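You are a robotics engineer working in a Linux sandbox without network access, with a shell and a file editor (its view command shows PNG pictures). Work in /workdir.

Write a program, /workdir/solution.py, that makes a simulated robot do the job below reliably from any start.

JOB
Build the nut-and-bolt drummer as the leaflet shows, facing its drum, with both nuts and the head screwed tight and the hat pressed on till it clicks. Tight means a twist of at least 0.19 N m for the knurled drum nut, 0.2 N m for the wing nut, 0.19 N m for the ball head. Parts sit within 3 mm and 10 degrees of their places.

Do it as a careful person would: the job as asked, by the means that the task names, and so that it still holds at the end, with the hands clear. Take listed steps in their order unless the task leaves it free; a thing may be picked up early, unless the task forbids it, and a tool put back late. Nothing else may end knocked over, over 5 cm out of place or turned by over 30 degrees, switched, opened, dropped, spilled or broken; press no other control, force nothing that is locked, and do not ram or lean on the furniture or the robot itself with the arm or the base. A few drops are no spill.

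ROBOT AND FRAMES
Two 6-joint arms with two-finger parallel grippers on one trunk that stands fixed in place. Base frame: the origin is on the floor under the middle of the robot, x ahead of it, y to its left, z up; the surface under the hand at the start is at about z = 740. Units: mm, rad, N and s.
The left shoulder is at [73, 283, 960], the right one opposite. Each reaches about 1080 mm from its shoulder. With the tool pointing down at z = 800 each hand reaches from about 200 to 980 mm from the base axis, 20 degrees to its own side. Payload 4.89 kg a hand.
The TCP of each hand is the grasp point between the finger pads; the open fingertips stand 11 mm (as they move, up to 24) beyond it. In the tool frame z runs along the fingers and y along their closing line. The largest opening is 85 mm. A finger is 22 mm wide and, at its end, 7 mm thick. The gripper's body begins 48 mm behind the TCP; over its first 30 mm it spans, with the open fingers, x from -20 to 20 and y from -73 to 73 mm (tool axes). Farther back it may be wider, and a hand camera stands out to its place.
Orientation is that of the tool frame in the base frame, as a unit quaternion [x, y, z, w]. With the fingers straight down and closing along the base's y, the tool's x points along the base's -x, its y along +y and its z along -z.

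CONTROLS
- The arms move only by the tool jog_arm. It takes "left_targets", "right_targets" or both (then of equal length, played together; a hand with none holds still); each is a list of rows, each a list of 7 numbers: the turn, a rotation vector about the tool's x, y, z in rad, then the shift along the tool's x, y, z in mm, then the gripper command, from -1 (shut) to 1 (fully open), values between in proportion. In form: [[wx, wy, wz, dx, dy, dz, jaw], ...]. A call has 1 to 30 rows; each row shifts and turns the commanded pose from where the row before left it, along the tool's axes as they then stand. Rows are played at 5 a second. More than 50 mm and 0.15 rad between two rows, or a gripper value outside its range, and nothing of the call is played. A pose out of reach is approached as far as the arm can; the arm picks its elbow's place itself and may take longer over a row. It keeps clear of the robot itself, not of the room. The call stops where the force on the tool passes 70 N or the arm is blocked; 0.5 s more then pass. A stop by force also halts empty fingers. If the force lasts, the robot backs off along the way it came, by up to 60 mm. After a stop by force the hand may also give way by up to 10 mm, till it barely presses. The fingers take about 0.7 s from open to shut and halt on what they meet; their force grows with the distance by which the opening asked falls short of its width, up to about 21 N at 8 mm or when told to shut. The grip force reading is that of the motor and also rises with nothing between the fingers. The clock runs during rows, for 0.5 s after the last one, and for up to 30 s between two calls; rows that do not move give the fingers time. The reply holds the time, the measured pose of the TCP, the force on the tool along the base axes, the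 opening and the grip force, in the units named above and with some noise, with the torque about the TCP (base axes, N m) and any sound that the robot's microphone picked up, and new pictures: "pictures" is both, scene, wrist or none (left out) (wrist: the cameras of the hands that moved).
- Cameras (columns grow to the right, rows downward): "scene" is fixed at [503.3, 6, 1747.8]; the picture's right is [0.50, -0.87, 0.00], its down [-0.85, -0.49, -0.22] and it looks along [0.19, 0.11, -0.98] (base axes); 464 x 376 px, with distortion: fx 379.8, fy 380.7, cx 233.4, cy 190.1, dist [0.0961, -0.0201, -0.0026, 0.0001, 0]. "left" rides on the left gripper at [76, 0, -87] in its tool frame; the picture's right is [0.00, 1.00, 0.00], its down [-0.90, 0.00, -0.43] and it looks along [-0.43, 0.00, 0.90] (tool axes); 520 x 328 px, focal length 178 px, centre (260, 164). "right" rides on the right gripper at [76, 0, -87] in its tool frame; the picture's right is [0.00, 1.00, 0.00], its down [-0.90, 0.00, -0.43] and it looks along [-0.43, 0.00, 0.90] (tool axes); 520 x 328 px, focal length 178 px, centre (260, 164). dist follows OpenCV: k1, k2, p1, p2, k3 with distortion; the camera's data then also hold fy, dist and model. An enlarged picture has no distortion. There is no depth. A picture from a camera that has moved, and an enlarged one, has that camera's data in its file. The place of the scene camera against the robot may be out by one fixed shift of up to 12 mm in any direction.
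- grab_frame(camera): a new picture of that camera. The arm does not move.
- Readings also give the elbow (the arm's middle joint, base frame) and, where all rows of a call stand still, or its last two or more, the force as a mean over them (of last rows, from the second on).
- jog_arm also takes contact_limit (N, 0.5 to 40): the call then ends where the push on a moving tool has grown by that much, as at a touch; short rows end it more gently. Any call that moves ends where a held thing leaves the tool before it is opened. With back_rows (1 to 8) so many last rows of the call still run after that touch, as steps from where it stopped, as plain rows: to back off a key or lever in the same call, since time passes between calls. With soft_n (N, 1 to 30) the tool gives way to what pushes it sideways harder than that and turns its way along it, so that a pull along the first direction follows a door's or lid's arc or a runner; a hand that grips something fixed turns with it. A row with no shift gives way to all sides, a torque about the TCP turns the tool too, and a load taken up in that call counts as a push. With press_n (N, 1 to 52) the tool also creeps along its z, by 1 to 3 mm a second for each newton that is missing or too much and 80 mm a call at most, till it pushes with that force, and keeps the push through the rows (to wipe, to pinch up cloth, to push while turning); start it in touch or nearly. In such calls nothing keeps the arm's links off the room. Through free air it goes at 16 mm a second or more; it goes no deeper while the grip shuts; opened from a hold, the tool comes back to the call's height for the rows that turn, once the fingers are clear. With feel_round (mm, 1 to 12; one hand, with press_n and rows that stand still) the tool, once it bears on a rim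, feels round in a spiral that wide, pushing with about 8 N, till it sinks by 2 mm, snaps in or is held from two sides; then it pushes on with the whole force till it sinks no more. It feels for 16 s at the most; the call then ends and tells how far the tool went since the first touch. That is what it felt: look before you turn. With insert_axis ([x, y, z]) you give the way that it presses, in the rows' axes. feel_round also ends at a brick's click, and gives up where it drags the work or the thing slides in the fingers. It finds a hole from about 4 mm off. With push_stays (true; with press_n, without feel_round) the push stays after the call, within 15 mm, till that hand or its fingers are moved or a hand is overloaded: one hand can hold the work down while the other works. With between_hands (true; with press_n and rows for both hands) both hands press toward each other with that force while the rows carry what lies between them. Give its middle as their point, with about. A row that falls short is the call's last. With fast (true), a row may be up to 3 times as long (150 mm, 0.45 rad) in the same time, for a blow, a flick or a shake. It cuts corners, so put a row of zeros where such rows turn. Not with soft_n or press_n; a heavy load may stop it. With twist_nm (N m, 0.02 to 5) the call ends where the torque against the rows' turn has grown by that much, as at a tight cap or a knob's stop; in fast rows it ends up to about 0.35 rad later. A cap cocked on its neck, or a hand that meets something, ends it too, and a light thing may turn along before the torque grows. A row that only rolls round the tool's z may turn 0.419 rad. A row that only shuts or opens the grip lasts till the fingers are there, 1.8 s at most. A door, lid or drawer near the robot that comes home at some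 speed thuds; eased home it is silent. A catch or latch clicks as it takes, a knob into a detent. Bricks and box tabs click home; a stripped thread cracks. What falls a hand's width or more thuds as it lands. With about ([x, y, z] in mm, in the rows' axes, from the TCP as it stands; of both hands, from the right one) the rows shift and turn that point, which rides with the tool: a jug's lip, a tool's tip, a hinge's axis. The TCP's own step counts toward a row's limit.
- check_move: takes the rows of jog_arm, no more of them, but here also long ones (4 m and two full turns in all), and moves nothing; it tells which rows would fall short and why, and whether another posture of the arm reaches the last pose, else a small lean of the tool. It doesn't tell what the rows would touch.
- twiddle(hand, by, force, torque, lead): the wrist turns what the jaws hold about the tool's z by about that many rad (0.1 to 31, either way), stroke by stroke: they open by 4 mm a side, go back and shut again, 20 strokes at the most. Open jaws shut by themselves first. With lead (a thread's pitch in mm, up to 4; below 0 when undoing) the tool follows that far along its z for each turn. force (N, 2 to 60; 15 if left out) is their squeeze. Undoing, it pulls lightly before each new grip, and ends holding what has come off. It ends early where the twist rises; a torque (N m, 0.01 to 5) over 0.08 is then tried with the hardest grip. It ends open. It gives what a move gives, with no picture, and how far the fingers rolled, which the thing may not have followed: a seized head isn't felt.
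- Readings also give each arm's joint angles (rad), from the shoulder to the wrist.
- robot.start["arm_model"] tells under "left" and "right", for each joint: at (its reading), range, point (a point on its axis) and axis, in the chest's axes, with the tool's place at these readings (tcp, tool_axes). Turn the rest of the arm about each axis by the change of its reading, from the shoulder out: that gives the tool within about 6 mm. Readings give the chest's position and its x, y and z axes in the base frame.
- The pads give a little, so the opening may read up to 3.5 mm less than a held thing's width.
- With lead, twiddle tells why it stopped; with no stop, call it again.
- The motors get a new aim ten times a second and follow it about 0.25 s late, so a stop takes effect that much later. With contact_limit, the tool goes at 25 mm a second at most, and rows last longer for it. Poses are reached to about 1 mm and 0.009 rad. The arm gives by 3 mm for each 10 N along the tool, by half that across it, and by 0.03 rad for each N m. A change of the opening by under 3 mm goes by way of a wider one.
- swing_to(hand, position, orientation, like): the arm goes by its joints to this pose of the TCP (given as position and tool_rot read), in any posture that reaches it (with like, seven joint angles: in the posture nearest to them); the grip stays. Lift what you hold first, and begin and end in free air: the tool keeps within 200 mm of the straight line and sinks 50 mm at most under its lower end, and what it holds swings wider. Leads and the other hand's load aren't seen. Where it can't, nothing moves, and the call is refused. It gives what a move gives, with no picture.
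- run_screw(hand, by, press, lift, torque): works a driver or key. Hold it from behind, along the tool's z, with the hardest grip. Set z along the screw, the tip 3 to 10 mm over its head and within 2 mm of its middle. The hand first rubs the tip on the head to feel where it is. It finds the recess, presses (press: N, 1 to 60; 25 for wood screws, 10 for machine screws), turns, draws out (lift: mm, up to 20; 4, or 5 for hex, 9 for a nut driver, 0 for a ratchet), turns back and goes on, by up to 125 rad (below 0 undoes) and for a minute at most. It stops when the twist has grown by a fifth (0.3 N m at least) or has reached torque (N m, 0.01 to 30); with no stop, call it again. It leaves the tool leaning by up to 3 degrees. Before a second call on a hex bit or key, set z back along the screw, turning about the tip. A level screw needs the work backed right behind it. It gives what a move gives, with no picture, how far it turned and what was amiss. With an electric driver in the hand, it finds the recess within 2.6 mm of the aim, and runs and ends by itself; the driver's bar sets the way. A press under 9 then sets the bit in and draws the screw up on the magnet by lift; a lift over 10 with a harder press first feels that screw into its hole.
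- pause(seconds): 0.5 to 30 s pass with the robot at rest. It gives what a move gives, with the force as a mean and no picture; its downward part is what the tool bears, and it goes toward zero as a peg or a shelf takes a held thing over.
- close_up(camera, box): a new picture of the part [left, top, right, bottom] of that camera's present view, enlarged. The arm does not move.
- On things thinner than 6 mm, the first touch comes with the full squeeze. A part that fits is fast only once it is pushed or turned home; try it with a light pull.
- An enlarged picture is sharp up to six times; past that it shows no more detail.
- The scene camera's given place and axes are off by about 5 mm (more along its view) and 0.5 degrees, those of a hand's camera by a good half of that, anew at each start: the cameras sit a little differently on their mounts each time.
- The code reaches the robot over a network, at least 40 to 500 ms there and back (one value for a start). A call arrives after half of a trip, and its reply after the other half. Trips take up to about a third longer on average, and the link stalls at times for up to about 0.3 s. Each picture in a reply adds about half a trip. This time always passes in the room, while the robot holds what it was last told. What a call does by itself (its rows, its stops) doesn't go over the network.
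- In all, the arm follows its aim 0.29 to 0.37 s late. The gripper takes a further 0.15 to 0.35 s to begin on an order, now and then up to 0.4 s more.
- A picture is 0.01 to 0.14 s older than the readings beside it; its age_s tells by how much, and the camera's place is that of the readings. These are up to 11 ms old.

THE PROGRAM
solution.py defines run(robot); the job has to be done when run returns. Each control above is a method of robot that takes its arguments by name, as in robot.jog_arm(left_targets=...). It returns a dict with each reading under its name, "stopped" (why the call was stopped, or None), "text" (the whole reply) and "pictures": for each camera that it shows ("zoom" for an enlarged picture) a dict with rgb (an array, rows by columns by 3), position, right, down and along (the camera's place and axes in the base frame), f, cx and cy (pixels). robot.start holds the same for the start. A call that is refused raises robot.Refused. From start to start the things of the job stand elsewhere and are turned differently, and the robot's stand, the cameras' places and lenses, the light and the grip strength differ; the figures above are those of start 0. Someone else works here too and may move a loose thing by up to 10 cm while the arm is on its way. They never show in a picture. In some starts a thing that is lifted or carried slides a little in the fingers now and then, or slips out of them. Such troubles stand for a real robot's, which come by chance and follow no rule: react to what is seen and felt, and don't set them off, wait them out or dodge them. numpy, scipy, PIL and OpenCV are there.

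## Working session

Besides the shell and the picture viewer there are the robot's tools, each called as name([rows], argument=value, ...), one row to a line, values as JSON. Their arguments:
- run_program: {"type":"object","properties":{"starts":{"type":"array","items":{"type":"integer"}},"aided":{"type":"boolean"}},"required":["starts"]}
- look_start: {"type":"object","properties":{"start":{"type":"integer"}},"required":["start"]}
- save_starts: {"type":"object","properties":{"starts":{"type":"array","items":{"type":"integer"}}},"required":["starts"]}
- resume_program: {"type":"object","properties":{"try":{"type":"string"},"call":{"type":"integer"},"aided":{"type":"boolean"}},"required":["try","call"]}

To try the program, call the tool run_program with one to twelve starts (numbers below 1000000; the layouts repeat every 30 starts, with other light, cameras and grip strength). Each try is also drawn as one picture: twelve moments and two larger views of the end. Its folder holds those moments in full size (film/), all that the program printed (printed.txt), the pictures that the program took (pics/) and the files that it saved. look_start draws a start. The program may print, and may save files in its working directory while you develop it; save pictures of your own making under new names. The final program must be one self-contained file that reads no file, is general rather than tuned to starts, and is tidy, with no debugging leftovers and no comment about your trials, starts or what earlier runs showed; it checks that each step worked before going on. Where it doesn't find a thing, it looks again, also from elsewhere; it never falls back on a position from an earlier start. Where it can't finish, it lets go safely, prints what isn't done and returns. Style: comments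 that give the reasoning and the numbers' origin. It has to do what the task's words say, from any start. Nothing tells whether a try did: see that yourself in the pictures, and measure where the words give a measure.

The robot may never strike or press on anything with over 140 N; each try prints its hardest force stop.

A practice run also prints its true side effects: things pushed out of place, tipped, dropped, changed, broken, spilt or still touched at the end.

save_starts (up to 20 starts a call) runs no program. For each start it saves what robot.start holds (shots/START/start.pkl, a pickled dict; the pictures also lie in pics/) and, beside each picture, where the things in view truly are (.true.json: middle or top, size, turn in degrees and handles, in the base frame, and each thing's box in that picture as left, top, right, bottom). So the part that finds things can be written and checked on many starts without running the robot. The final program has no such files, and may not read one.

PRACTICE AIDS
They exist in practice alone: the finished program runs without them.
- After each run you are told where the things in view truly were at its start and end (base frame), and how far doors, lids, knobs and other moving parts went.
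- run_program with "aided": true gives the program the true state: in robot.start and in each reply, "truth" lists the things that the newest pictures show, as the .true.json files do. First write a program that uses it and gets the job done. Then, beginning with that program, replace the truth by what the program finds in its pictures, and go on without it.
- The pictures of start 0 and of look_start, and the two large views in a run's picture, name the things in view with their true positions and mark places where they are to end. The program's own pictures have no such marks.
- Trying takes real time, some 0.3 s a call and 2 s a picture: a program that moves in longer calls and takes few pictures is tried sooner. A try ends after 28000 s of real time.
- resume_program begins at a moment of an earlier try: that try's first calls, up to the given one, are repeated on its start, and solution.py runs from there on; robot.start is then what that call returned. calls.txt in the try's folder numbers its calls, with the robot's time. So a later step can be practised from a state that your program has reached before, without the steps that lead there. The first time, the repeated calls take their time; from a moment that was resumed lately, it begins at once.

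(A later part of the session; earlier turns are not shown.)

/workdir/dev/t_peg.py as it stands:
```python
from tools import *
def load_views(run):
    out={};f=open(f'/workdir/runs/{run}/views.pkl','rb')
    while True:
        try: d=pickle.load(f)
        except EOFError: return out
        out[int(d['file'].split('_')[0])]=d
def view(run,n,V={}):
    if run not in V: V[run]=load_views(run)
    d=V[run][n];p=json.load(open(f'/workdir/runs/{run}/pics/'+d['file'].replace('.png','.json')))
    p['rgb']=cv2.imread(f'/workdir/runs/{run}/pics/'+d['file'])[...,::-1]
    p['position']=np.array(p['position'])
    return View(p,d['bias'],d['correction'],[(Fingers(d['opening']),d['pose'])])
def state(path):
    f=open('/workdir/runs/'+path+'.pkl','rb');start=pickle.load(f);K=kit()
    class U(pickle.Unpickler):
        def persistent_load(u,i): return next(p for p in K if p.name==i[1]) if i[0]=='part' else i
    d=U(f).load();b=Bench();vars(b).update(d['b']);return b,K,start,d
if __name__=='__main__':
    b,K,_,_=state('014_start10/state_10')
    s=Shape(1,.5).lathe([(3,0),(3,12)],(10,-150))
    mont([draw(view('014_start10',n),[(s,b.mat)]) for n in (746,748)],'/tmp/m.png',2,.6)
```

```bash
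cd /workdir && ls && wc -l src/*.py && cat src/e_arm.py
```

```text
__pycache__
bak
build.sh
cl.sh
dev
lg.sh
mont.py
pics
runs
shots
solution.py
src
start0
sum.sh
   109 src/a_geometry.py
   243 src/b_shape.py
   215 src/c_parts.py
   221 src/d_vision.py
   117 src/d_z_search.py
   375 src/e_arm.py
   160 src/f_bench.py
   236 src/g_grasp.py
   232 src/h_scout.py
   266 src/i_handle.py
   197 src/j_build.py
  2371 total

# ----------------------------------------------------------------------------
# The arms.
# ----------------------------------------------------------------------------

DOWN = pose(np.diag([-1.0, 1, -1]))     # fingers down, the camera on the robot's side
OPEN = 85.0
SAG = 20.0      # mm kept free under a carried part, which may slide down in the fingers
GIVE = 0.3      # mm by which the arm gives for each newton along the tool
BRUSH = 2.0     # N sideways that show a contact: four times the noise of a reading


class Trouble(Exception):
    """The job can't go on."""


class Mishap(Trouble):
    """A step didn't work, but is worth another go after a new look."""


class Kinematics:
    """Closed-form joint angles of one arm, in the posture that it starts in."""

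    def __init__(self, model, chest):
        point, axis, tcp = np.array(model["point"]), np.array(model["axis"]), np.array(model["tcp"])
        # The right arm is the mirror image of the left one, so all is worked out for the left.
        self.mirror = np.diag([1, np.sign(point[0, 1]), 1, 1])
        self.pivot = apply(self.mirror, point[0] + chest)
        self.offset = abs((tcp - point[0]) @ axis[1])
        self.upper, self.fore = (np.linalg.norm(np.cross(point[b] - point[a], axis[1]))
                                 for a, b in ((1, 3), (3, 4)))
        self.link = abs((tcp - point[4]) @ axis[5])
        self.tool = np.linalg.norm(np.cross(tcp - point[5], axis[5]))
        self.range = np.delete(model["range"], 2, 0)
        # The elbow keeps off its stretched singularity and off the fold where the hand meets the arm.
        self.range[2] = 0.1, 2.66

    def solve(self, T, roomy=False):
        """The six angles and points along the wrist and forearm, or None out of reach.

        A roomy pose leaves the joints enough play for small corrections.
        """
        T = self.mirror @ T @ self.mirror
        x, z = T[:3, 0], T[:3, 2]
        wrist = T[:3, 3] - self.tool * z - self.pivot
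        distance = np.hypot(*wrist[:2])
        if distance < 1.5 * self.offset:
            return None
        pan = np.arctan2(wrist[1], wrist[0]) + np.arcsin(self.offset / distance)
        ahead, aside = heading(pan), heading(pan + np.pi / 2)
        link = unit(np.cross(z, aside))
        inner = wrist - self.link * link
        u, v = inner @ ahead, inner[2]
        cos = (u * u + v * v - self.upper ** 2 - self.fore ** 2) / (2 * self.upper * self.fore)
        if abs(cos) > 1 or abs(z @ aside) > 0.95:
            return None
        elbow = np.arccos(cos)
        lift = np.arctan2(u, v) - np.arctan2(self.fore * np.sin(elbow), self.upper + self.fore * cos)
        q = np.array([-pan, lift, elbow, lift + elbow - np.arctan2(-link[2], link @ ahead),
                      np.pi / 2 + np.arcsin(z @ aside), np.arctan2(np.cross(link, x) @ z, -link @ x)])
        if (q < self.range[:, 0] + roomy * np.array([.04, .04, .2, .04, .04, .1])).any() \
                or (q > self.range[:, 1] - roomy * np.array([.04, .04, .04, .04, .04, .1])).any():
            return None
        back = -(ahead * np.sin(lift + elbow) + Z * np.cos(lift + elbow))
        end = inner + self.offset * aside
        spine = [wrist + 60 * z, wrist, (wrist + inner) / 2, inner, (inner + end) / 2,
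                 *(end + back * d for d in (0, 70, 140, 210))]
        return q, apply(self.mirror, np.array(spine) + self.pivot)

    def orientation(self, q):
        """The tool's orientation at the joint angles q."""
        T = turn(-Z * q[0]) @ turn(Y * (q[1] + q[2] - q[3])) @ turn(X * (q[4] - np.pi / 2)) \
            @ turn(Z * q[5]) @ DOWN
        return self.mirror @ T @ self.mirror


def fingertip(opening):
    """How far the fingertips stand beyond the TCP: they swing on 57 mm links, from 11 to 24 mm."""
    return np.sqrt(57.0 ** 2 - (opening / 2 - 5.5) ** 2) - 32.6


def finger_boxes(opening):
    """Boxes (x0, x1, y0, y1, z0, z1) round the +y finger: pad, its backing, then the linkage."""
    y, z = opening / 2, fingertip(opening)
    return [(-11, 11, y, y + 7.5, z - 38, z),
            (-8, 8, y + 7, y + 14.5, z - 25, z - 6),
            (-8, 8, y + 7, y + 18, z - 40, z - 25),
            (-20, 20, y + 1.5, y + 15, z - 55, z - 39),
            (-14, 14, y + 7, y + 31, z - 58, z - 42),
            (-20, 20, 0, max(63, y + 31), -95, -48)]


def box_skin(box, spacing):
    axes = [np.linspace(a, b, int(np.ceil((b - a) / spacing)) + 1) for a, b in np.reshape(box, (3, 2))]
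    points = lattice(*axes)
    return points[((points == box[::2]) | (points == box[1::2])).any(1)]


def both_fingers(points):
    return np.vstack([points, points * (1, -1, 1)])


# The hand behind the fingers, measured in a picture from the other hand: the round
# housing, the camera, its stalk and the small box opposite.
HOUSING = np.vstack([
    [38 * heading(a) + z * Z for a in np.arange(0, 6.2, 0.24) for z in np.arange(-80, -200, -9)],
    box_skin((61, 97, -15, 15, -112, -77), 8), box_skin((36, 65, -6, 6, -120, -98), 8),
    box_skin((-54, -29, -22, 22, -118, -76), 8)])
LINK_BALL = 55 * sphere_points(50)      # the wrist and the forearm are about 100 mm thick


@lru_cache(maxsize=None)
def finger_clouds(opening):
    """Points on the slim ends of the fingers, and on their linkage."""
    boxes = finger_boxes(opening)
    return (both_fingers(np.vstack([box_skin(b, 2.5) for b in boxes[:3]])),
            both_fingers(np.vstack([box_skin(b, 5.5) for b in boxes[3:]])))


class Relief:
    """The height of the table and all on it, in 1 mm cells, to keep the arms clear of it."""

    CORNER, CELLS = np.array([100, -800]), (1250, 1700)

    def __init__(self, heights):
        self.heights = heights
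        self._widened = {}

    @classmethod
    def level(cls, z):
        return cls(np.full(cls.CELLS, z, np.float32))

    def cells(self, points):
        row, column = ((points[..., k] + (0.5 - self.CORNER[k])).astype(int) for k in (0, 1))
        return row * self.CELLS[1] + column

    def raised(self, points):
        """A copy that reaches up to these points."""
        heights = self.heights.copy()
        np.maximum.at(heights.ravel(), self.cells(points).clip(0, heights.size - 1), points[:, 2].astype(np.float32))
        return Relief(heights)

    def height(self, points, margin=0):
        """The greatest height within margin mm of each point."""
        if margin not in self._widened:
            form = cv2.MORPH_ELLIPSE if 1 < margin < 10 else cv2.MORPH_RECT
            self._widened[margin] = cv2.dilate(
                self.heights, cv2.getStructuringElement(form, (2 * margin + 1,) * 2))
        return self._widened[margin].take(self.cells(points), mode="clip")

    def gap(self, points, margin=0):
        return (points[:, 2] - self.height(points, margin)).min()


class Arm:
    """One arm with its gripper and its camera."""

    CAMERA = pose(np.array([[0, 1, 0], [-0.903, 0, -0.43], [-0.43, 0, 0.903]]).T, (76.3, 0, -86.4))
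    PICTURE = np.array([520, 328])

    def __init__(self, robot, side):
        self.robot, self.side = robot, side
        self.kinematics = Kinematics(robot.start["arm_model"][side], robot.start["chest position"])
        self.focal = robot.start["pictures"][side]["f"]
        self.correction = np.eye(4)     # from the camera's given pose to its true one
        self.aim = OPEN                 # the opening asked for
        self.load = None                # points of what is held, in the tool frame
        self.clicked = False            # whether a catch has been heard to take
        self.read(robot.start)
        self.commanded = self.pose      # the pose that the next row starts from
        # The camera's given place and the tool's reading differ by a fixed shift of a millimetre or two.
        self.bias = robot.start["pictures"][side]["position"] - (self.pose @ self.CAMERA)[:3, 3]

    def read(self, reply):
        def value(name):
            return np.array(reply[f"{self.side}_{name}"])
        self.pose = pose(Rotation.from_quat(value("tool_rot")).as_matrix(), value("position"))
        self.opening = float(value("opening"))
        # The mean over still rows is good to 0.1 N, a single reading to 0.5 N.
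        self.force = value("mean force" if f"{self.side}_mean force" in reply else "wrist_force")
        self.torque = value("wrist_torque")
        return reply

    def fits(self, T, relief, openings=None, spare=0, load=None, roomy=True):
        """Whether the arm reaches T and is clear of the relief there, with spare mm in hand."""
        if load is not None and relief.gap(apply(T, load), spare) < SAG:
            return False
        # The margins grow with the distance from the fingertips, as the hand's model gets rougher.
        for opening in openings or (self.opening,):
            tips, linkage = finger_clouds(round(opening))
            if relief.gap(apply(T, tips), 1 + spare) < 0.5 + spare \
                    or relief.gap(apply(T, linkage), 3 + spare) < 2 + spare:
                return False
        if relief.gap(apply(T, HOUSING), 6 + spare) < 4 + spare:
            return False
        solution = self.kinematics.solve(T, roomy)
        return solution is not None and relief.gap((solution[1][:, None] + LINK_BALL).reshape(-1, 3), 15) > 5

    def rows(self, path):
        jaw = float(np.clip(self.aim / OPEN * 2 - 1, -1, 1))
        steps = (inverse(a) @ b for a, b in zip([self.commanded, *path], path))
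        return [[*rotvec_of(step).tolist(), *step[:3, 3].tolist(), jaw] for step in steps]

    def play(self, path, rest=2, **options):
        """Follow a list of poses, then stand for some rows, since the arm lags its aim.

        Returns why the move was stopped, or None.
        """
        path = [*path, *[path[-1] if len(path) else self.commanded] * rest]
        rows = self.rows(path)
        for first in range(0, len(rows), 30):
            try:
                reply = self.read(self.robot.jog_arm(**{f"{self.side}_targets": rows[first:first + 30]}, **options))
            except self.robot.Refused as refusal:
                self.reckon([self.commanded, *path])
                raise Mishap(f"the {self.side} arm refused a move ({refusal})") from refusal
            self.clicked |= any(sound in str(reply.get("heard")) for sound in ("click", "snap"))
            if reply["stopped"]:
                break
        path = [self.commanded, *path] if reply["stopped"] else path[-1:] * 2
        if "press_n" in options:    # the aim has crept along the tool, to as far past the hand as the arm gives
            crept = apply(inverse(path[-1]), self.pose[:3, 3] - GIVE * self.force)[2]
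            path = [T @ shift(crept * Z) for T in path]
        self.reckon(path)
        if "is now the measured" in reply["text"]:
            self.commanded = self.pose
        return reply["stopped"]

    def reckon(self, path):
        """Keep track of the commanded pose, which a call leaves somewhere on its path.

        The hand lands up to 0.7 mm off it, anew with each move; counting rows from
        the reading would add one such error to the next.
        """
        def distance(T):
            return np.linalg.norm((T - self.pose) * (60, 60, 60, 1))
        T = min((T for a, b in zip(path, path[1:]) for T in [a, *self.line(a, b, 0.2, 0.005)]), key=distance)
        share = np.interp(distance(T), (1, 3), (0.15, 1))   # far off, the robot has set it anew
        self.commanded = moved(T, T[:3, 3], share * np.r_[rotvec_of(self.pose @ inverse(T)), (self.pose - T)[:3, 3]])

    def line(self, a, b, step=45.0, turn_step=0.14):
        """Poses along the straight way from a to b, within a row's limits."""
        way, rotvec = b[:3, 3] - a[:3, 3], rotvec_of(b @ inverse(a))
        n = int(max(1, np.ceil(np.linalg.norm(way) / step), np.ceil(np.linalg.norm(rotvec) / turn_step)))
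        return [shift(way * k / n) @ turn_about(a[:3, 3], rotvec * k / n) @ a for k in range(1, n + 1)]

    def sweep(self, a, b):
        """As line, but turning the way the joints do, so that the wrist stays in its range."""
        ends = [self.kinematics.solve(T) for T in (a, b)]
        if any(end is None for end in ends):
            return None
        for n in itertools.count(int(np.linalg.norm(b[:3, 3] - a[:3, 3]) / 49) + 1):
            path = [shift(a[:3, 3] + t * (b - a)[:3, 3])
                    @ self.kinematics.orientation(ends[0][0] + t * (ends[1][0] - ends[0][0]))
                    for t in np.arange(1, n) / n] + [b]
            if all(np.trace(p[:3, :3].T @ q[:3, :3]) > 1 + 2 * np.cos(0.147)
                   for p, q in zip([a, *path], path)):
                return path

    def go(self, T, step=45.0, **options):
        return self.play(self.line(self.commanded, T, step), **options)

    def route(self, T, relief, opening):
        """A clear way to T in two lists of poses: up as far as needed; then across and down."""
        def lifted(end, z):
            higher = shift(Z * max(0, z - end[2, 3])) @ end
            return higher if self.kinematics.solve(higher, roomy=True) else end

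        start, a, b = self.commanded, self.commanded, T
        for z in min(start[2, 3], T[2, 3]) + np.arange(0, 400, 15):
            a, b = lifted(a, z), lifted(b, z)
            across = self.sweep(a, b)
            if across is None:
                continue
            checks = [p for u, v in zip([a, *across], across) for p in self.line(u, v, 16)]
            if self.fits(a, relief, None, 8, self.load, False) \
                    and all(self.fits(p, relief, (opening,), 8, self.load, False) for p in [a, *checks]):
                # A still row at each corner keeps the lagging arm from cutting it.
                return (self.line(start, a) + [a] if a[2, 3] > start[2, 3] else [],
                        across + ([b] + self.line(b, T, 30) if b[2, 3] > T[2, 3] else []))
        raise Mishap(f"the {self.side} hand has no clear way")

    def travel(self, T, relief, opening=None):
        """Go to T over everything; the fingers take on a new opening only once they are up in the clear."""
        for _ in range(3):
            rise, rest = self.route(T, relief, opening or self.opening)
            if opening in (None, self.aim):
                stopped = self.play(rise + rest)
            else:
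                stopped = (rise and self.play(rise, 0)) or self.grip(opening) \
                    or self.play(self.line(self.commanded, rest[0]) + rest[1:])
            if stopped:
                raise Mishap(f"the {self.side} hand was {stopped.split(';')[0]}")
            if np.linalg.norm((self.pose - T)[:3, 3]) < 5:
                return
        raise Mishap(f"the {self.side} hand falls short")

    def grip(self, opening):
        self.aim = opening
        return self.play([], 1)

    def centre(self, T, point, tolerance):
        """Nudge the hand sideways till a point of the tool frame is right over where it would be at T.

        The joints move in steps of 0.1 degrees, so each nudge lands up to 0.7 mm off anew.
        Returns the direction in which something in the way pushes the hand, or None.
        """
        for left in range(5, -1, -1):
            if np.hypot(*self.force[:2]) > BRUSH:
                return unit(self.force * (1, 1, 0))
            miss = (apply(self.pose, point) - apply(T, point)) * (1, 1, 0)
            if np.linalg.norm(miss) < tolerance or not left:
                return None
            self.go(shift(-0.7 * miss.clip(-2, 2)) @ self.commanded, rest=1)

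    def roll(self, T):
        """How far the wrist is rolled about the tool's z from the middle of its range, at an upright pose."""
        wrist = apply(self.kinematics.mirror, T[:3, 3]) - self.kinematics.pivot
        pan = np.arctan2(wrist[1], wrist[0]) + np.arcsin(self.kinematics.offset / np.hypot(*wrist[:2]))
        return (self.kinematics.mirror[1, 1] * pan - np.arctan2(T[1, 0], T[0, 0])) % (2 * np.pi) - np.pi

    def spin(self, by, step, **options):
        """Roll about the tool's z, by step rad a row at most."""
        return self.play([self.commanded @ turn(Z * a) for a in np.linspace(0, by, int(abs(by) / step) + 2)[1:]],
                         **options)

    def look(self, points=None, blockers=()):
        """A picture, enlarged as far as still shows the points."""
        if points is None:
            picture = self.robot.grab_frame(camera=self.side)["pictures"][self.side]
        else:
            q = apply(inverse(self.pose @ self.CAMERA @ self.correction), points)
            pixels = np.clip(self.PICTURE / 2 + self.focal * q[:, :2] / np.maximum(q[:, 2:], 1),
                             0, self.PICTURE)
            half = np.clip((np.ptp(pixels, axis=0) / self.PICTURE).max(), 1 / 6, 1) * self.PICTURE / 2
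            middle = np.clip((pixels.min(0) + pixels.max(0)) / 2, half, self.PICTURE - half)
            box = np.r_[middle - half, middle + half].round(2).tolist()
            picture = self.robot.close_up(camera=self.side, box=box)["pictures"]["zoom"]
        return View(picture, self.bias, self.correction, [(Fingers(self.opening), self.pose), *blockers])

    def viewpoint(self, target, direction, distance, relief, yaw=None):
        """The handiest pose from which the camera sees target from about that direction."""
        now = np.arctan2(-self.pose[1, 0], -self.pose[0, 0])
        yaws = np.arange(-3, 4) * 30 * DEG if yaw is None else yaw * np.array([1, 0.8, 0.6])
        home = unit(apply(self.kinematics.mirror, self.kinematics.pivot) + 500 * Z - target)
        options = []
        # Rows 55 to 150 of the picture are well clear of the fingers and of its border.
        for rank, way in enumerate([direction, unit(direction + 0.4 * Z), unit(direction + 0.5 * home),
                                    unit(direction + 1.5 * home), unit(direction + 2 * Z), home]):
            for roll, col, row in itertools.product(yaws, (-0.6, -0.3, 0, 0.3, 0.6), (-0.6, -0.35, -0.08)):
                T = turn(Z * roll) @ DOWN
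                lean = swing(T[:3, :3] @ self.CAMERA[:3, :3] @ (col, row, 1), -way)
                T = turn(lean) @ T
                T = shift(target + distance * way - apply(T, self.CAMERA[:3, 3])) @ T
                options.append((2 * rank + np.linalg.norm(lean) + 0.5 * abs(col) + 0.5 * abs(row + 0.35)
                                + (0.3 * abs(roll - now) + 0.2 * abs(roll) if yaw is None
                                   else 2 * abs(roll - yaw)), T))
        for _, T in sorted(options, key=lambda option: option[0]):
            if self.fits(T, relief, (self.opening, OPEN), 10, self.load):
                return T
        return None


class Fingers:
    """The hand's own fingers, as something that blocks its camera's sight."""

    def __init__(self, opening):
        boxes = np.reshape(finger_boxes(opening), (-1, 3, 2)) + (-0.4, 0.4)
        self.boxes = np.vstack([boxes, boxes * np.array([1, -1, 1])[:, None]])

    def hides(self, points, eye):
        t = (self.boxes[:, None] - eye[:, None]) / (points - eye + 1e-9)[:, :, None]
        enter, leave = t.min(3).max(2), t.max(3).min(2)
        return ((enter < leave) & (enter < 1) & (leave > 0)).any(0)
```

```bash
cd /workdir; cat dev/t_self.py; cat dev/t_self2.py
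```

```text
from t_peg import *
b,K,start,d=state('032_start62/state_0')
KIN={s:Kinematics(start['arm_model'][s],start['chest position']) for s in('left','right')}
def seg(P,a,b):
    t=np.clip((P-a)@(b-a)/((b-a)@(b-a)),0,1);return np.linalg.norm(P-a-t[:,None]*(b-a),axis=1).min()
def clear(side,T,o):
    s=KIN[side].solve(T)
    if s is None: return None
    q,sp=s;F=apply(T,np.vstack(finger_clouds(int(np.clip(round(o),0,85))))[::3]);H=apply(T,HOUSING)
    far=sp[5]+2*(sp[8]-sp[5])
    return np.r_[seg(F,sp[3],sp[5]),seg(F,sp[5],far),seg(H,sp[3],sp[5]),seg(H,sp[5],far),q[3:],o]
if __name__=='__main__':
    T=pose(Rotation.from_quat([0.831,-0.223,0.491,0.136]).as_matrix(),[614.9,200.5,809.7])
    for o in(37,62,85): print(clear('right',T,o))
    R=[];N=[]
    for f in sorted(glob.glob('/workdir/runs/0[23]*/rows.pkl')):
        F=open(f,'rb');last=None
        while True:
            try: n,side,k,p,r,st,ex=pickle.load(F)
            except EOFError: break
            T=pose(Rotation.from_quat(r).as_matrix(),p)
            if T[2,2]<-.95: continue
            rows=k.get(side+'_targets')
            c=clear(side,T,(rows[-1][6]+1)*42.5 if rows else 85)
            if c is not None: R.append(c);N.append(f[14:25]+' %d %s'%(n,ex[:60]))
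    R=np.array(R);print(len(R),R.min(0),R.max(0))
    for j in range(4):
        seen=set()
        for i in np.argsort(R[:,j]):
            if N[i][:11] not in seen: seen.add(N[i][:11]);print(j,R[i],N[i])
            if len(seen)==3: break
from t_self import *
FR=both_fingers(np.vstack([lattice(*np.reshape(bx,(3,2))) for o in(0,OPEN) for bx in finger_boxes(o)]));CAM=lattice((61,97),(-15,15),(-112,-77))
k=KIN['left']
def cl(q,P,ext):
    T=shift([700,283,900])@k.orientation(np.array([0.,0.8,1.2,*q]));s=k.solve(T)
    if s is None: return None
    sp=s[1];a=unit(sp[5]-sp[3]);return s[0][3:],min(seg(apply(T,P),sp[3],sp[5]+ext*a),seg(apply(T,P),sp[5],sp[5]+2*(sp[8]-sp[5])))
for q5 in (2.0,2.2,2.3,2.4,2.5,2.6,2.7,2.8):
    r=[(cl((2.2,q5,q6),FR,40),cl((2.2,q5,q6),CAM,40)) for q6 in np.arange(-2.8,.1,.4)]
    if all(a for a,_ in r): print('q5 %.2f'%r[0][0][0][1],*['%3.0f/%3.0f'%(a[1],c[1]) for a,c in r])
R=[]
for f in sorted(glob.glob('/workdir/runs/0[23]*/rows.pkl')):
    F=open(f,'rb');last={}
    while True:
        try: n,side,kk,p,r,st,ex=pickle.load(F)
        except EOFError: break
        T=pose(Rotation.from_quat(r).as_matrix(),p);last[side]=T;o=last.get('left' if side=='right' else 'right')
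        s=KIN[side].solve(T)
        if o is None or s is None: continue
        a=o[:3,3];R.append((round(seg(apply(T,np.vstack([FR,CAM])),a,a+242*Z)),round(seg(s[1],a,a+242*Z)),f[14:25],n,side,p,ex[:70]))
print(*sorted(R)[:5],*sorted(R,key=lambda r:r[1])[:4],sep='\n')
```

```bash
cd /workdir && cat src/f_bench.py src/g_grasp.py
```

```text
# ----------------------------------------------------------------------------
# The workbench: what stands where, as far as it has been seen.
# ----------------------------------------------------------------------------

TABLE = 740.0       # the table's height as given; the base, once measured, refines it


def chroma(rgb):
    """Red against green and blue against green, which shadows hardly change."""
    logs = np.log(rgb + 8)
    return logs[..., ::2] - logs[..., 1:2]


def find_mat(view):
    """The mat's pose, from the one green patch of its size, or None."""
    green = (chroma(view.blurred(1)) < (-0.1, 0.05)).all(2).astype(np.uint8)
    for contour in cv2.findContours(green, cv2.RETR_EXTERNAL, cv2.CHAIN_APPROX_NONE)[0]:
        border = view.ground(contour[:, 0], TABLE + MAT[2])
        centre, size, degrees = cv2.minAreaRect(border[:, :2].astype(np.float32))
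        if np.allclose(sorted(size), MAT[:2], rtol=0.12):
            yaw = (degrees + 90 * (size[0] > size[1]) + 90) % 180 - 90
            return shift((*centre, TABLE + MAT[2])) @ turn(Z * yaw * DEG)
    return None


def disc(radius):
    return cv2.getStructuringElement(cv2.MORPH_ELLIPSE, (2 * radius + 1,) * 2)


class Bench:
    """The poses of the mat, the base, the leaflet and the parts, and the clutter round them."""

    def __init__(self):
        self.mat_shape, self.base_shape, self.leaflet_shape = mat_shape(), base_shape(), leaflet_shape()
        self.mat = self.base = self.leaflet = None
        self.clutter = {}       # for each patch looked at, points on top of its large things
        self.loose = {}         # part: pose
        self.built = {}         # part: pose on the base
        self.tried = []         # tool pose and width of each grasp so far

    def floor(self, points, margin=0):
        """The height of the mat or the table under the points, with the mat grown by margin."""
        on_mat = (abs(apply(inverse(self.mat), points)[..., :2]) < np.divide(MAT[:2], 2) + margin).all(-1)
        return self.mat[2, 3] - MAT[2] * ~on_mat

    def off_the_edge(self, points, across, eye):
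        """Whether edges are seen beside the mat's edge or crossing it; it bears out any that run along it."""
        x, y = (abs(apply(inverse(self.mat), points)[:, :2]) - np.divide(MAT[:2], 2)).T
        crossing = abs(dot(unit(across), self.mat[:3, (x > y).astype(int)].T)) > np.sin(18 * DEG)
        hits = (eye + (points - eye) * (self.mat[2, 3] - down - eye[2]) / (points - eye)[:, 2:] for down in (0, MAT[2]))
        return crossing | np.all([self.floor(hit, -2) == self.floor(hit, 2) for hit in hits], 0)

    def hides(self, points, eye):
        """Whether the mat stands between the eye and points that lie low beside it."""
        top = self.mat[2, 3]
        hits = eye + (points - eye) * (top - eye[2]) / (points - eye)[:, 2:]
        return (np.maximum(points[:, 2], self.floor(points)) < top) & (self.floor(hits) == top)

    def assembly(self, but=None):
        return [(part.shape, self.base @ T) for part, T in self.built.items() if part is not but]

    def drummer(self):
        """The base with all that is on it so far."""
        return Group(self.base_shape, [(part.shape, T) for part, T in self.built.items()])

    def things(self, but=None):
        """(shape, pose) of the base and the parts."""
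        return [(self.base_shape, self.base), *self.assembly(but),
                *((part.shape, T) for part, T in self.loose.items() if part is not but)]

    def relief(self, but=None):
        """The heights of everything but one part."""
        top = lattice(*(np.arange(-size / 2, size / 2, 0.7) for size in MAT[:2]), [0.0])
        for x, y, radius, height in PEGS:
            top[np.hypot(top[:, 0] - x, top[:, 1] - y) < radius, 2] = height
        points = [apply(self.mat, top), *self.clutter.values(),
                  *(apply(T, shape.skin) for shape, T in self.things(but))]
        if self.leaflet is not None:
            points.append(apply(self.leaflet @ LEAFLET_LEAN,
                                lattice(np.arange(0, 298, 1.4), np.arange(-210, 210, 0.7), [0])))
        return Relief.level(self.mat[2, 3] - MAT[2]).raised(np.vstack(points))

    def strays(self, view, centre, half):
        """Places in a patch of the bench with edges that no known thing explains.

        Large things beside the mat (baskets, shirts) are noted as clutter on the way.
        """
        axes = [np.arange(-h - 45, h + 46.0) for h in half]     # with a border, to judge sizes
        points = centre + lattice(*axes, [0])
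        on_plate = (abs(apply(inverse(self.base), points)[:, :2]) < np.subtract(PLATE_HALF, 4)).all(1)
        points[:, 2] = self.floor(points) + PLATE * on_plate + 0.5

        def picture(values):
            return np.reshape(values, (len(axes[0]), len(axes[1]), -1)).astype(np.float32).squeeze()
        view.blockers += [(self.mat_shape, self.mat), *self.things()]
        if self.leaflet is not None:
            view.blockers.append((self.leaflet_shape, self.leaflet))
        shown = cv2.erode(picture(view.shows(points)), disc(5)) > 0
        on_mat, at_mat, near_mat = (picture(self.floor(points, m) == self.mat[2, 3]) > 0 for m in (-4, 5, 25))
        rgb = cv2.remap(view.blurred(0.8), picture(view.project(points)[0]), None, cv2.INTER_LINEAR)

        # The strip round the mat shows the wood's hue in this light. Its grain is up
        # to 0.07 off that; white plastic, the next most like it, is 0.2 off.
        hues, strip = chroma(rgb), shown & near_mat & ~at_mat
        wood = np.linalg.norm(hues - np.median(hues[strip], 0), axis=2) < 0.11 if strip.any() else shown
        large = cv2.morphologyEx(picture(shown & ~at_mat & ~wood), cv2.MORPH_CLOSE, disc(3))
        large = cv2.morphologyEx(large, cv2.MORPH_OPEN, disc(28), borderValue=0)
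        inward = cv2.distanceTransform(large.astype(np.uint8), cv2.DIST_L2, 3).ravel()
        # Rims are up to 60 mm high and heaps up to 120; what is seen may lie at any such height.
        foot, height = points[inward > 0], (57 + inward[inward > 0]).clip(62, 120)
        self.clutter[tuple(centre.round())] = np.vstack([
            foot + (view.eye - foot) * (1, 1, 0) * h / (view.eye[2] - foot[:, 2:]) + np.outer(height, Z)
            for h in (0, 60)])

        gx, gy = np.gradient(np.log(rgb + DARK) @ CONTRASTS, axis=(0, 1))
        edges = (dot(gx, gx) + dot(gy, gy) > 0.09 ** 2) & shown & (on_mat | ~at_mat) \
            & (cv2.dilate(large, disc(6)) == 0)
        crowd = cv2.GaussianBlur(picture(edges), (0, 0), 10)
        peaks = (crowd == cv2.dilate(crowd, disc(12))) & (crowd > 0.08)
        return list(points[peaks.ravel() & (abs(points - centre)[:, :2] <= np.add(half, 6)).all(1)])

    def rests(self, part, T):
        """A factor, 1 where the part at T lies on the mat, the table, the base's plate or a peg."""
        corners, middle = apply(T, part.shape.corners), part.middle(T)
        sunk = (self.floor(corners, -2) - corners[:, 2]).max()
        afloat = corners[:, 2].min() - self.floors(middle, part.shape.radius)[1]
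        return 1 - 0.1 * np.clip(max(sunk, afloat) - 2.5, 0, 4)

    def floors(self, place, radius):
        """The lowest and the highest level that a part within radius of place may rest on."""
        low, high = self.floor(place, -radius), self.floor(place, radius)
        x, y, _ = apply(inverse(self.mat), place)
        perches = [height for px, py, _, height in PEGS if np.hypot(x - px, y - py) < radius]
        x, y, _ = apply(inverse(self.base), place)
        perches += [top for px, top in (FIGURE, DRUM, CYMBAL, HEAD_PEG) if np.hypot(x - px, y) < radius + 20]
        return low, high + max([PLATE * (np.abs([x, y]) < np.add(PLATE_HALF, radius)).all(), *perches])

    def matches(self, part, views, place, count, hints=()):
        """(score, pose) for the likeliest poses of the part near place, and for those hinted at."""
        def refined(T):
            T = fit(part.shape, shake(part.shape, T, views, 1.5), views)
            return support(part.shape, T, views, self.off_the_edge) * self.rests(part, T), part.righted(T)

        guesses = part.stencils.guesses(views, place, self.floors(place, part.shape.radius + 10), count)
        found = [refined(T) for T in hints] \
            + [refined(shake(part.shape, T, views, 1.5 * part.stencils.cell)) for match, T in guesses if match > 0.24]
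        # A fit may get caught a little aslant or afloat, where the part really stands on the floor.
        for T in [T for score, T in found if score > CHANCE and angle(T[:3, 2], Z) < 20 * DEG]:
            foot = np.r_[part.middle(T)[:2], self.floor(part.middle(T))]
            found.append(refined(shift(foot) @ turn(swing(T[:3, 2], Z)) @ pose(T[:3, :3])))
        return found

    def is_free(self, part, T):
        """Whether the part could be at T without sharing its room with a known thing."""
        points = apply(T, part.cloud[::4])
        return all((shape.depth(apply(inverse(other), points)) > -0.5).mean() < 0.12
                   for shape, other in self.things(but=part)
                   if np.linalg.norm(apply(other, shape.middle) - part.middle(T)) < shape.radius + part.shape.radius)


# ----------------------------------------------------------------------------
# Choosing a grasp that works both where the part lies and where it has to go.
# ----------------------------------------------------------------------------

BACK_OFF = 24.0     # mm from which the fingers come in along their own axis
LONGEST_SLIDE = 12.0
SCRAPE = 2.0        # mm by which a grasp may call for fingertips under the floor; they then close along it
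DROP = 5.0          # mm over the mat from which a part may be let go, where the fingers touch down first
FRICTION = 0.45     # of the pads on steel, from the twist at which they slip
STEEPEST = 66 * DEG     # leaning more, the hand's housing meets the table


@dataclass
class Plan:
    cost: float
    hold: np.ndarray    # the tool's pose in the part's frame
    width: float
    opening: float
    scrapes: bool       # the part is so low that the fingertips must touch the floor
    goal: np.ndarray    # the part's pose when it is let go
    final: bool         # the goal is its place in the drummer, not a spot to take it anew from


def makeshift_pinches(part, lying):
    """Level pinches on the upper reaches of a part, for when its own pinches are out of reach."""
    found = {}
    for azimuth, depth in itertools.product(range(0, 180, 10), (1, 2, 3, 4, 5, 6.5, 8, 11, 15)):
        level = inverse(lying) @ turn(Z * azimuth * DEG)
        points = apply(inverse(level), part.shape.skin)
        points = points[points[:, 2] > points[:, 2].max() - depth]
        ends = points[:, 1].min(), points[:, 1].max()
        near, far = (points[abs(points[:, 1] - end) < 0.5] for end in ends)
        # The hold is the shakier, the farther the two patches of touch are from facing each other.
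        apart, partner = KDTree(far[:, ::2]).query(near[:, ::2])
        best = apart < apart.min() + 0.7
        a, b, width = near[best].mean(0), far[partner[best]].mean(0), np.ptp(ends)
        if width > 5 and apart.min() < FRICTION * width:
            frame = level @ shift(((a[0] + b[0]) / 2, np.mean(ends), min(a[2], b[2])))
            found[azimuth, round(width)] = Pinch(frame, width, 0, 0.3 + 6 * apart.min() / width, abs(a[0] - b[0]) / 2)
    return list(found.values())


def grasps(part, pinches):
    """All ways to hold the part, as arrays of (tool pose in the part's frame, width, weakness)."""
    found = []
    for frame, width, length, shaky, skew in pinches:
        touch = np.linspace(-length / 2, length / 2, 25)
        heights = np.unique([0, *np.array([-0.4, 0.4]) * length * (length > 6)])
        for pitch, flip in itertools.product(np.arange(0, 360, 15) * DEG, (0, np.pi)):
            axes = turn(Y * pitch) @ DOWN @ turn(Z * flip)
            # The point at this height of the line of touch lies at (aside, deep) on the pad.
            height, aside, deep = lattice(heights, (0, -6, 6), (1.5, 3, 4.5, 6.5, 9, 13)).T[..., None]
            on_pad = np.minimum(11 - skew * abs(axes[0, 0]) - abs(aside + (touch - height) * axes[2, 0]),
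                                deep - (touch - height) * axes[2, 2])
            span = length * (on_pad > 0.5).mean(1)
            lever = np.linalg.norm(apply(frame, height * Z) - part.shape.centroid, axis=1)
            # The pad's outermost millimetre is rounded and holds nothing.
            weakness = shaky + 2.2 / (on_pad.max(1) - 1).clip(0.01, 7) + (3 + 0.1 * lever) / (span + 3) \
                + 0.02 * abs(aside[:, 0])
            holds = np.tile(axes, (len(height), 1, 1))
            holds[:, :3, 3] = height * Z - aside * axes[:3, 0] \
                - (fingertip(width) - deep - skew * abs(axes[0, 2])) * axes[:3, 2]
            sound = on_pad.max(1) > 1
            found.append((frame @ holds[sound], np.full(sound.sum(), width), weakness[sound]))
    return [np.concatenate(column) for column in zip(*found)]


def fingers_pass(part, hold, width):
    """Whether only the pads meet the part as the fingers come in and shut."""
    x, y, z = apply(inverse(hold), part.cloud).T
    x, y, tip = abs(x), abs(y) - width / 2, fingertip(width)
    return not (((x < 12) & (z < tip + 0.5) & (y > 0.7)) | ((x < 22) & (z < tip - 37) & (y > 0.7))
                | (z < -44)).any()


def seat_pose(part, yaw=0.0):
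    """The part's place, in the base's frame."""
    return shift((part.post[0], 0, part.seat)) @ turn(Z * yaw)


def awkwardness(T, roll=0.06):
    """A cost for leaning the tool and for rolling its camera away from the robot's side."""
    lean = angle(T[..., :3, 2], -Z)
    return np.where(lean < STEEPEST, 0.8 * lean ** 2, np.inf) + roll * np.arctan2(T[..., 1, 0], -T[..., 0, 0]) ** 2


def seat_for(arm, bench, relief, part, hold, openings):
    """The best pose on its post to which the part can be taken in this hold, or None."""
    seats = sorted((bench.base @ seat_pose(part, yaw * DEG) for yaw in part.yaws),
                   key=lambda seat: awkwardness(seat @ hold))
    # Where the fingers can't follow, a part that is well on its post may slide the last bit.
    for slide_down, seat in itertools.product((0, 5, LONGEST_SLIDE), seats[:12]):
        goal = shift(slide_down * Z) @ seat
        if slide_down <= max(0, part.reach - 5) and all(arm.fits(T, relief, openings, 1) for T in (
                goal @ hold, goal @ hold @ shift(-BACK_OFF * Z), shift(Z * (part.reach + 30)) @ seat @ hold)):
            return goal
    return None


def free_spots(bench, relief, part, lying):
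    """Places on the mat with room round them, the roomiest and nearest first."""
    spots = apply(bench.mat, lattice(np.arange(-80, 81, 10), np.arange(-220, 221, 10), [0]))
    room = sum(10.0 * (relief.height(spots, margin) < spots[:, 2] + 2) for margin in (20, 30, 40, 50))
    fresh = np.linalg.norm((spots - part.middle(lying))[:, :2], axis=1) > 30
    airy = relief.height(spots, 75) < spots[:, 2] + 45      # room for the fingers' linkage, however it is turned
    merit = room + 15 * airy - 0.08 * np.linalg.norm(spots[:, :2], axis=1) - 0.03 * abs(spots[:, 1])
    chosen = []
    for k in np.argsort(-merit):
        if fresh[k] and room[k] + 10 > part.shape.radius - 5 \
                and all(np.linalg.norm(spots[k] - other) > 50 for other in chosen):
            chosen.append(spots[k])
    return chosen[:3]


def spot_for(arm, relief, spots, part, up, hold, openings):
    """A pose on a free spot where the part can be set down this way up and in this hold, or None."""
    options = []
    for (rank, spot), yaw in itertools.product(enumerate(spots), np.arange(0, 360, 30) * DEG):
        T = turn(Z * yaw) @ turn(swing(up, Z))
        T = shift(spot - (*part.middle(T)[:2], (part.shape.corners @ up).min())) @ T
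        if arm.kinematics.solve(T @ hold):
            # With its top toward the robot, a lying part is easy to stand up afterwards.
            options.append((0.3 * rank + awkwardness(T @ hold) + T[0, 2], T))
    for _, T in sorted(options, key=lambda option: option[0])[:16]:
        if all(arm.fits(shift(DROP * Z) @ T @ hold @ shift(-back * Z), relief, openings) for back in (0, BACK_OFF)):
            return T
    return None


@lru_cache(maxsize=None)
def landings(part):
    """Ways up in which the part may be let go on the mat, and a cost for how it then comes to rest."""
    ups = np.vstack([Z, -Z, sphere_points(4000)])       # 3 degrees apart
    tree = KDTree(ups)
    near = tree.query(ups, 20)[1]
    # It keeps tipping the way that lowers its centre of mass most.
    height = ((part.shape.centroid - part.shape.corners) @ ups.T).max(0)
    rest = near[np.arange(len(ups)), height[near].argmin(1)]
    for _ in range(7):
        rest = rest[rest]
    tilt = np.arccos(abs(ups[rest, 2]) if part.reversible else ups[rest, 2])
    cost = 2.5 * (tilt - tilt.min())[near].max(1) + 1.2 * angle(ups, ups[rest])
    some = tree.query(np.vstack([Z, -Z, sphere_points(700)]))[1]
    return ups[some], cost[some]


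def finger_corners(holds, openings):
    """The four outer corners of the fingertips, for arrays of tool poses and of openings for each."""
    for x, side in itertools.product((-11, 11), (-1, 1)):
        yield (np.stack(np.broadcast_arrays(x, side * (openings / 2 + 7.5), fingertip(openings), 1), -1)
               @ holds.mT)[..., :3]


def mounting_costs(part, holds, widths):
    """For each hold, the cost of putting the part on its post with it."""
    # From more than 45 degrees aside, the hand's camera sees too little of the base to aim by.
    sight = angle(holds[:, :3] @ Arm.CAMERA[:, 3], Z)
    costs = awkwardness(holds, roll=0) + 2 * (sight - 45 * DEG).clip(0)
    if part.twist or part.snaps:    # these need their firmest pinch, and the tool's axis on the post's
        aside = np.linalg.norm(np.cross(holds[:, :3, 2], holds[:, :3, 3]), axis=1)
        costs[(widths != part.pinches[0].width) | (angle(holds[:, :3, 2], -Z) > DEG) | (aside > 1)] = np.inf
    # The post's tip must stay out of the palm.
    x, _, z = ((Z * (part.reach - LONGEST_SLIDE) - holds[:, None, :3, 3]) @ holds[:, :3, :3])[:, 0].T
    return np.where((abs(x) < 30) & (z < -45), np.inf, costs)


def landing_costs(part, holds, widths):
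    """For each hold, the least cost of setting the part down with it, and the way up for that."""
    ups, costs = landings(part)
    lean = np.arccos(np.clip(-holds[:, :3, 2] @ ups.T, -1, 1))
    gap = reduce(np.minimum, (corner[:, 0] @ ups.T for corner in finger_corners(holds, widths[:, None] + 3))) \
        - (part.shape.corners @ ups.T).min(0)
    costs = np.where((lean < STEEPEST) & (gap > 1 - DROP), costs + 0.8 * lean ** 2 + 0.25 * (1 - gap).clip(0), np.inf)
    return costs.min(1), ups[costs.argmin(1)]


def plan_grasp(arm, bench, part):
    """The best way for this arm to take the part toward its place, or None.

    If no hold serves for both ends, the part is set down on the mat as nearly
    upright as can be, to be taken anew from there.
    """
    plans = [plan_with(arm, bench, part, part.pinches)]
    if not (plans[0] and plans[0].final) and (pinches := makeshift_pinches(part, bench.loose[part])):
        plans.append(plan_with(arm, bench, part, pinches))
    return min(filter(None, plans), key=lambda plan: plan.cost, default=None)


def plan_with(arm, bench, part, pinches):
    """The cheapest plan that uses one of these pinches and is clear at both ends, or None.

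    Costs only rank the choices: a deep, upright hold is about 0.5, a set-down on the way adds 3.
    """
    relief = bench.relief(but=part)
    lying = bench.loose[part]
    # The part's height is off by up to 2 mm against the relief's, but it is known to rest on it.
    corners = apply(lying, part.shape.corners)
    lying = shift(-Z * np.clip((corners[:, 2] - bench.floor(corners, -2)).min(), -2, 2)) @ lying
    holds, widths, weakness = grasps(part, pinches)
    picks = lying @ holds
    # Each hold comes with choices, at a cost: the gap a side, the spare room, and whether it scrapes.
    gaps, spares, scrapes, penalties = np.array([(5, 1, 0, 0), (3, 1, 0, 0.3), (2.5, 0, 0, 0.8), (2.5, 0, SCRAPE, 4)]).T
    costs = (weakness + awkwardness(picks))[:, None] + penalties
    for T, width in bench.tried:    # what has failed on this spot is likely to fail again
        alike = (np.linalg.norm((picks - T)[:, :3, 3], axis=1) < 20) & (abs(picks[:, :3, 1] @ T[:3, 1]) > 0.9)
        costs[alike & (abs(widths - width) < 2)] += 0.5
        costs[alike & (picks[:, :3, 0] @ T[:3, 0] > 0.98)] += 0.3
    for corner in finger_corners(picks, widths[:, None] + 2 * gaps):    # a quick first test
        costs[corner[..., 2] + scrapes < relief.height(corner, 1) + 0.5 + spares] = np.inf
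    some = np.isfinite(costs).any(1)
    holds, widths, picks, costs = holds[some], widths[some], picks[some], costs[some]

    landing, ups = landing_costs(part, holds, widths)
    total = costs + np.array([mounting_costs(part, holds, widths), 3 + landing])[..., None]
    if pinches is not part.pinches:     # too unsure a hold to meet a post with
        total[0] = np.inf
    spots = free_spots(bench, relief, part, lying)
    failures = [0, 0]
    for aside, k, choice in zip(*np.unravel_index(np.argsort(total, None)[:12000], total.shape)):
        if total[aside, k, choice] == np.inf or failures[aside] > 200:
            continue
        openings, pick = (widths[k], widths[k] + 2 * gaps[choice]), shift(scrapes[choice] * Z) @ picks[k]
        way = [pick @ shift(-BACK_OFF * Z * t) for t in (0, 0.33, 0.67, 1)] + [shift(40 * Z) @ pick]
        if not (fingers_pass(part, holds[k], widths[k])
                and all(arm.fits(T, relief, openings, int(spares[choice])) for T in way)):
            continue
        goal = spot_for(arm, relief, spots, part, ups[k], holds[k], openings) if aside \
            else seat_for(arm, bench, relief, part, holds[k], openings)
        if goal is not None:
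            # At full stretch the arm can't come in over things, so the other one should rather do it.
            stretched = not all(arm.kinematics.solve(shift(110 * Z) @ T, roomy=True) for T in (pick, goal @ holds[k]))
            return Plan(total[aside, k, choice] + stretched, holds[k], *openings, scrapes[choice] > 0, goal, not aside)
        failures[aside] += 1
    return None
```

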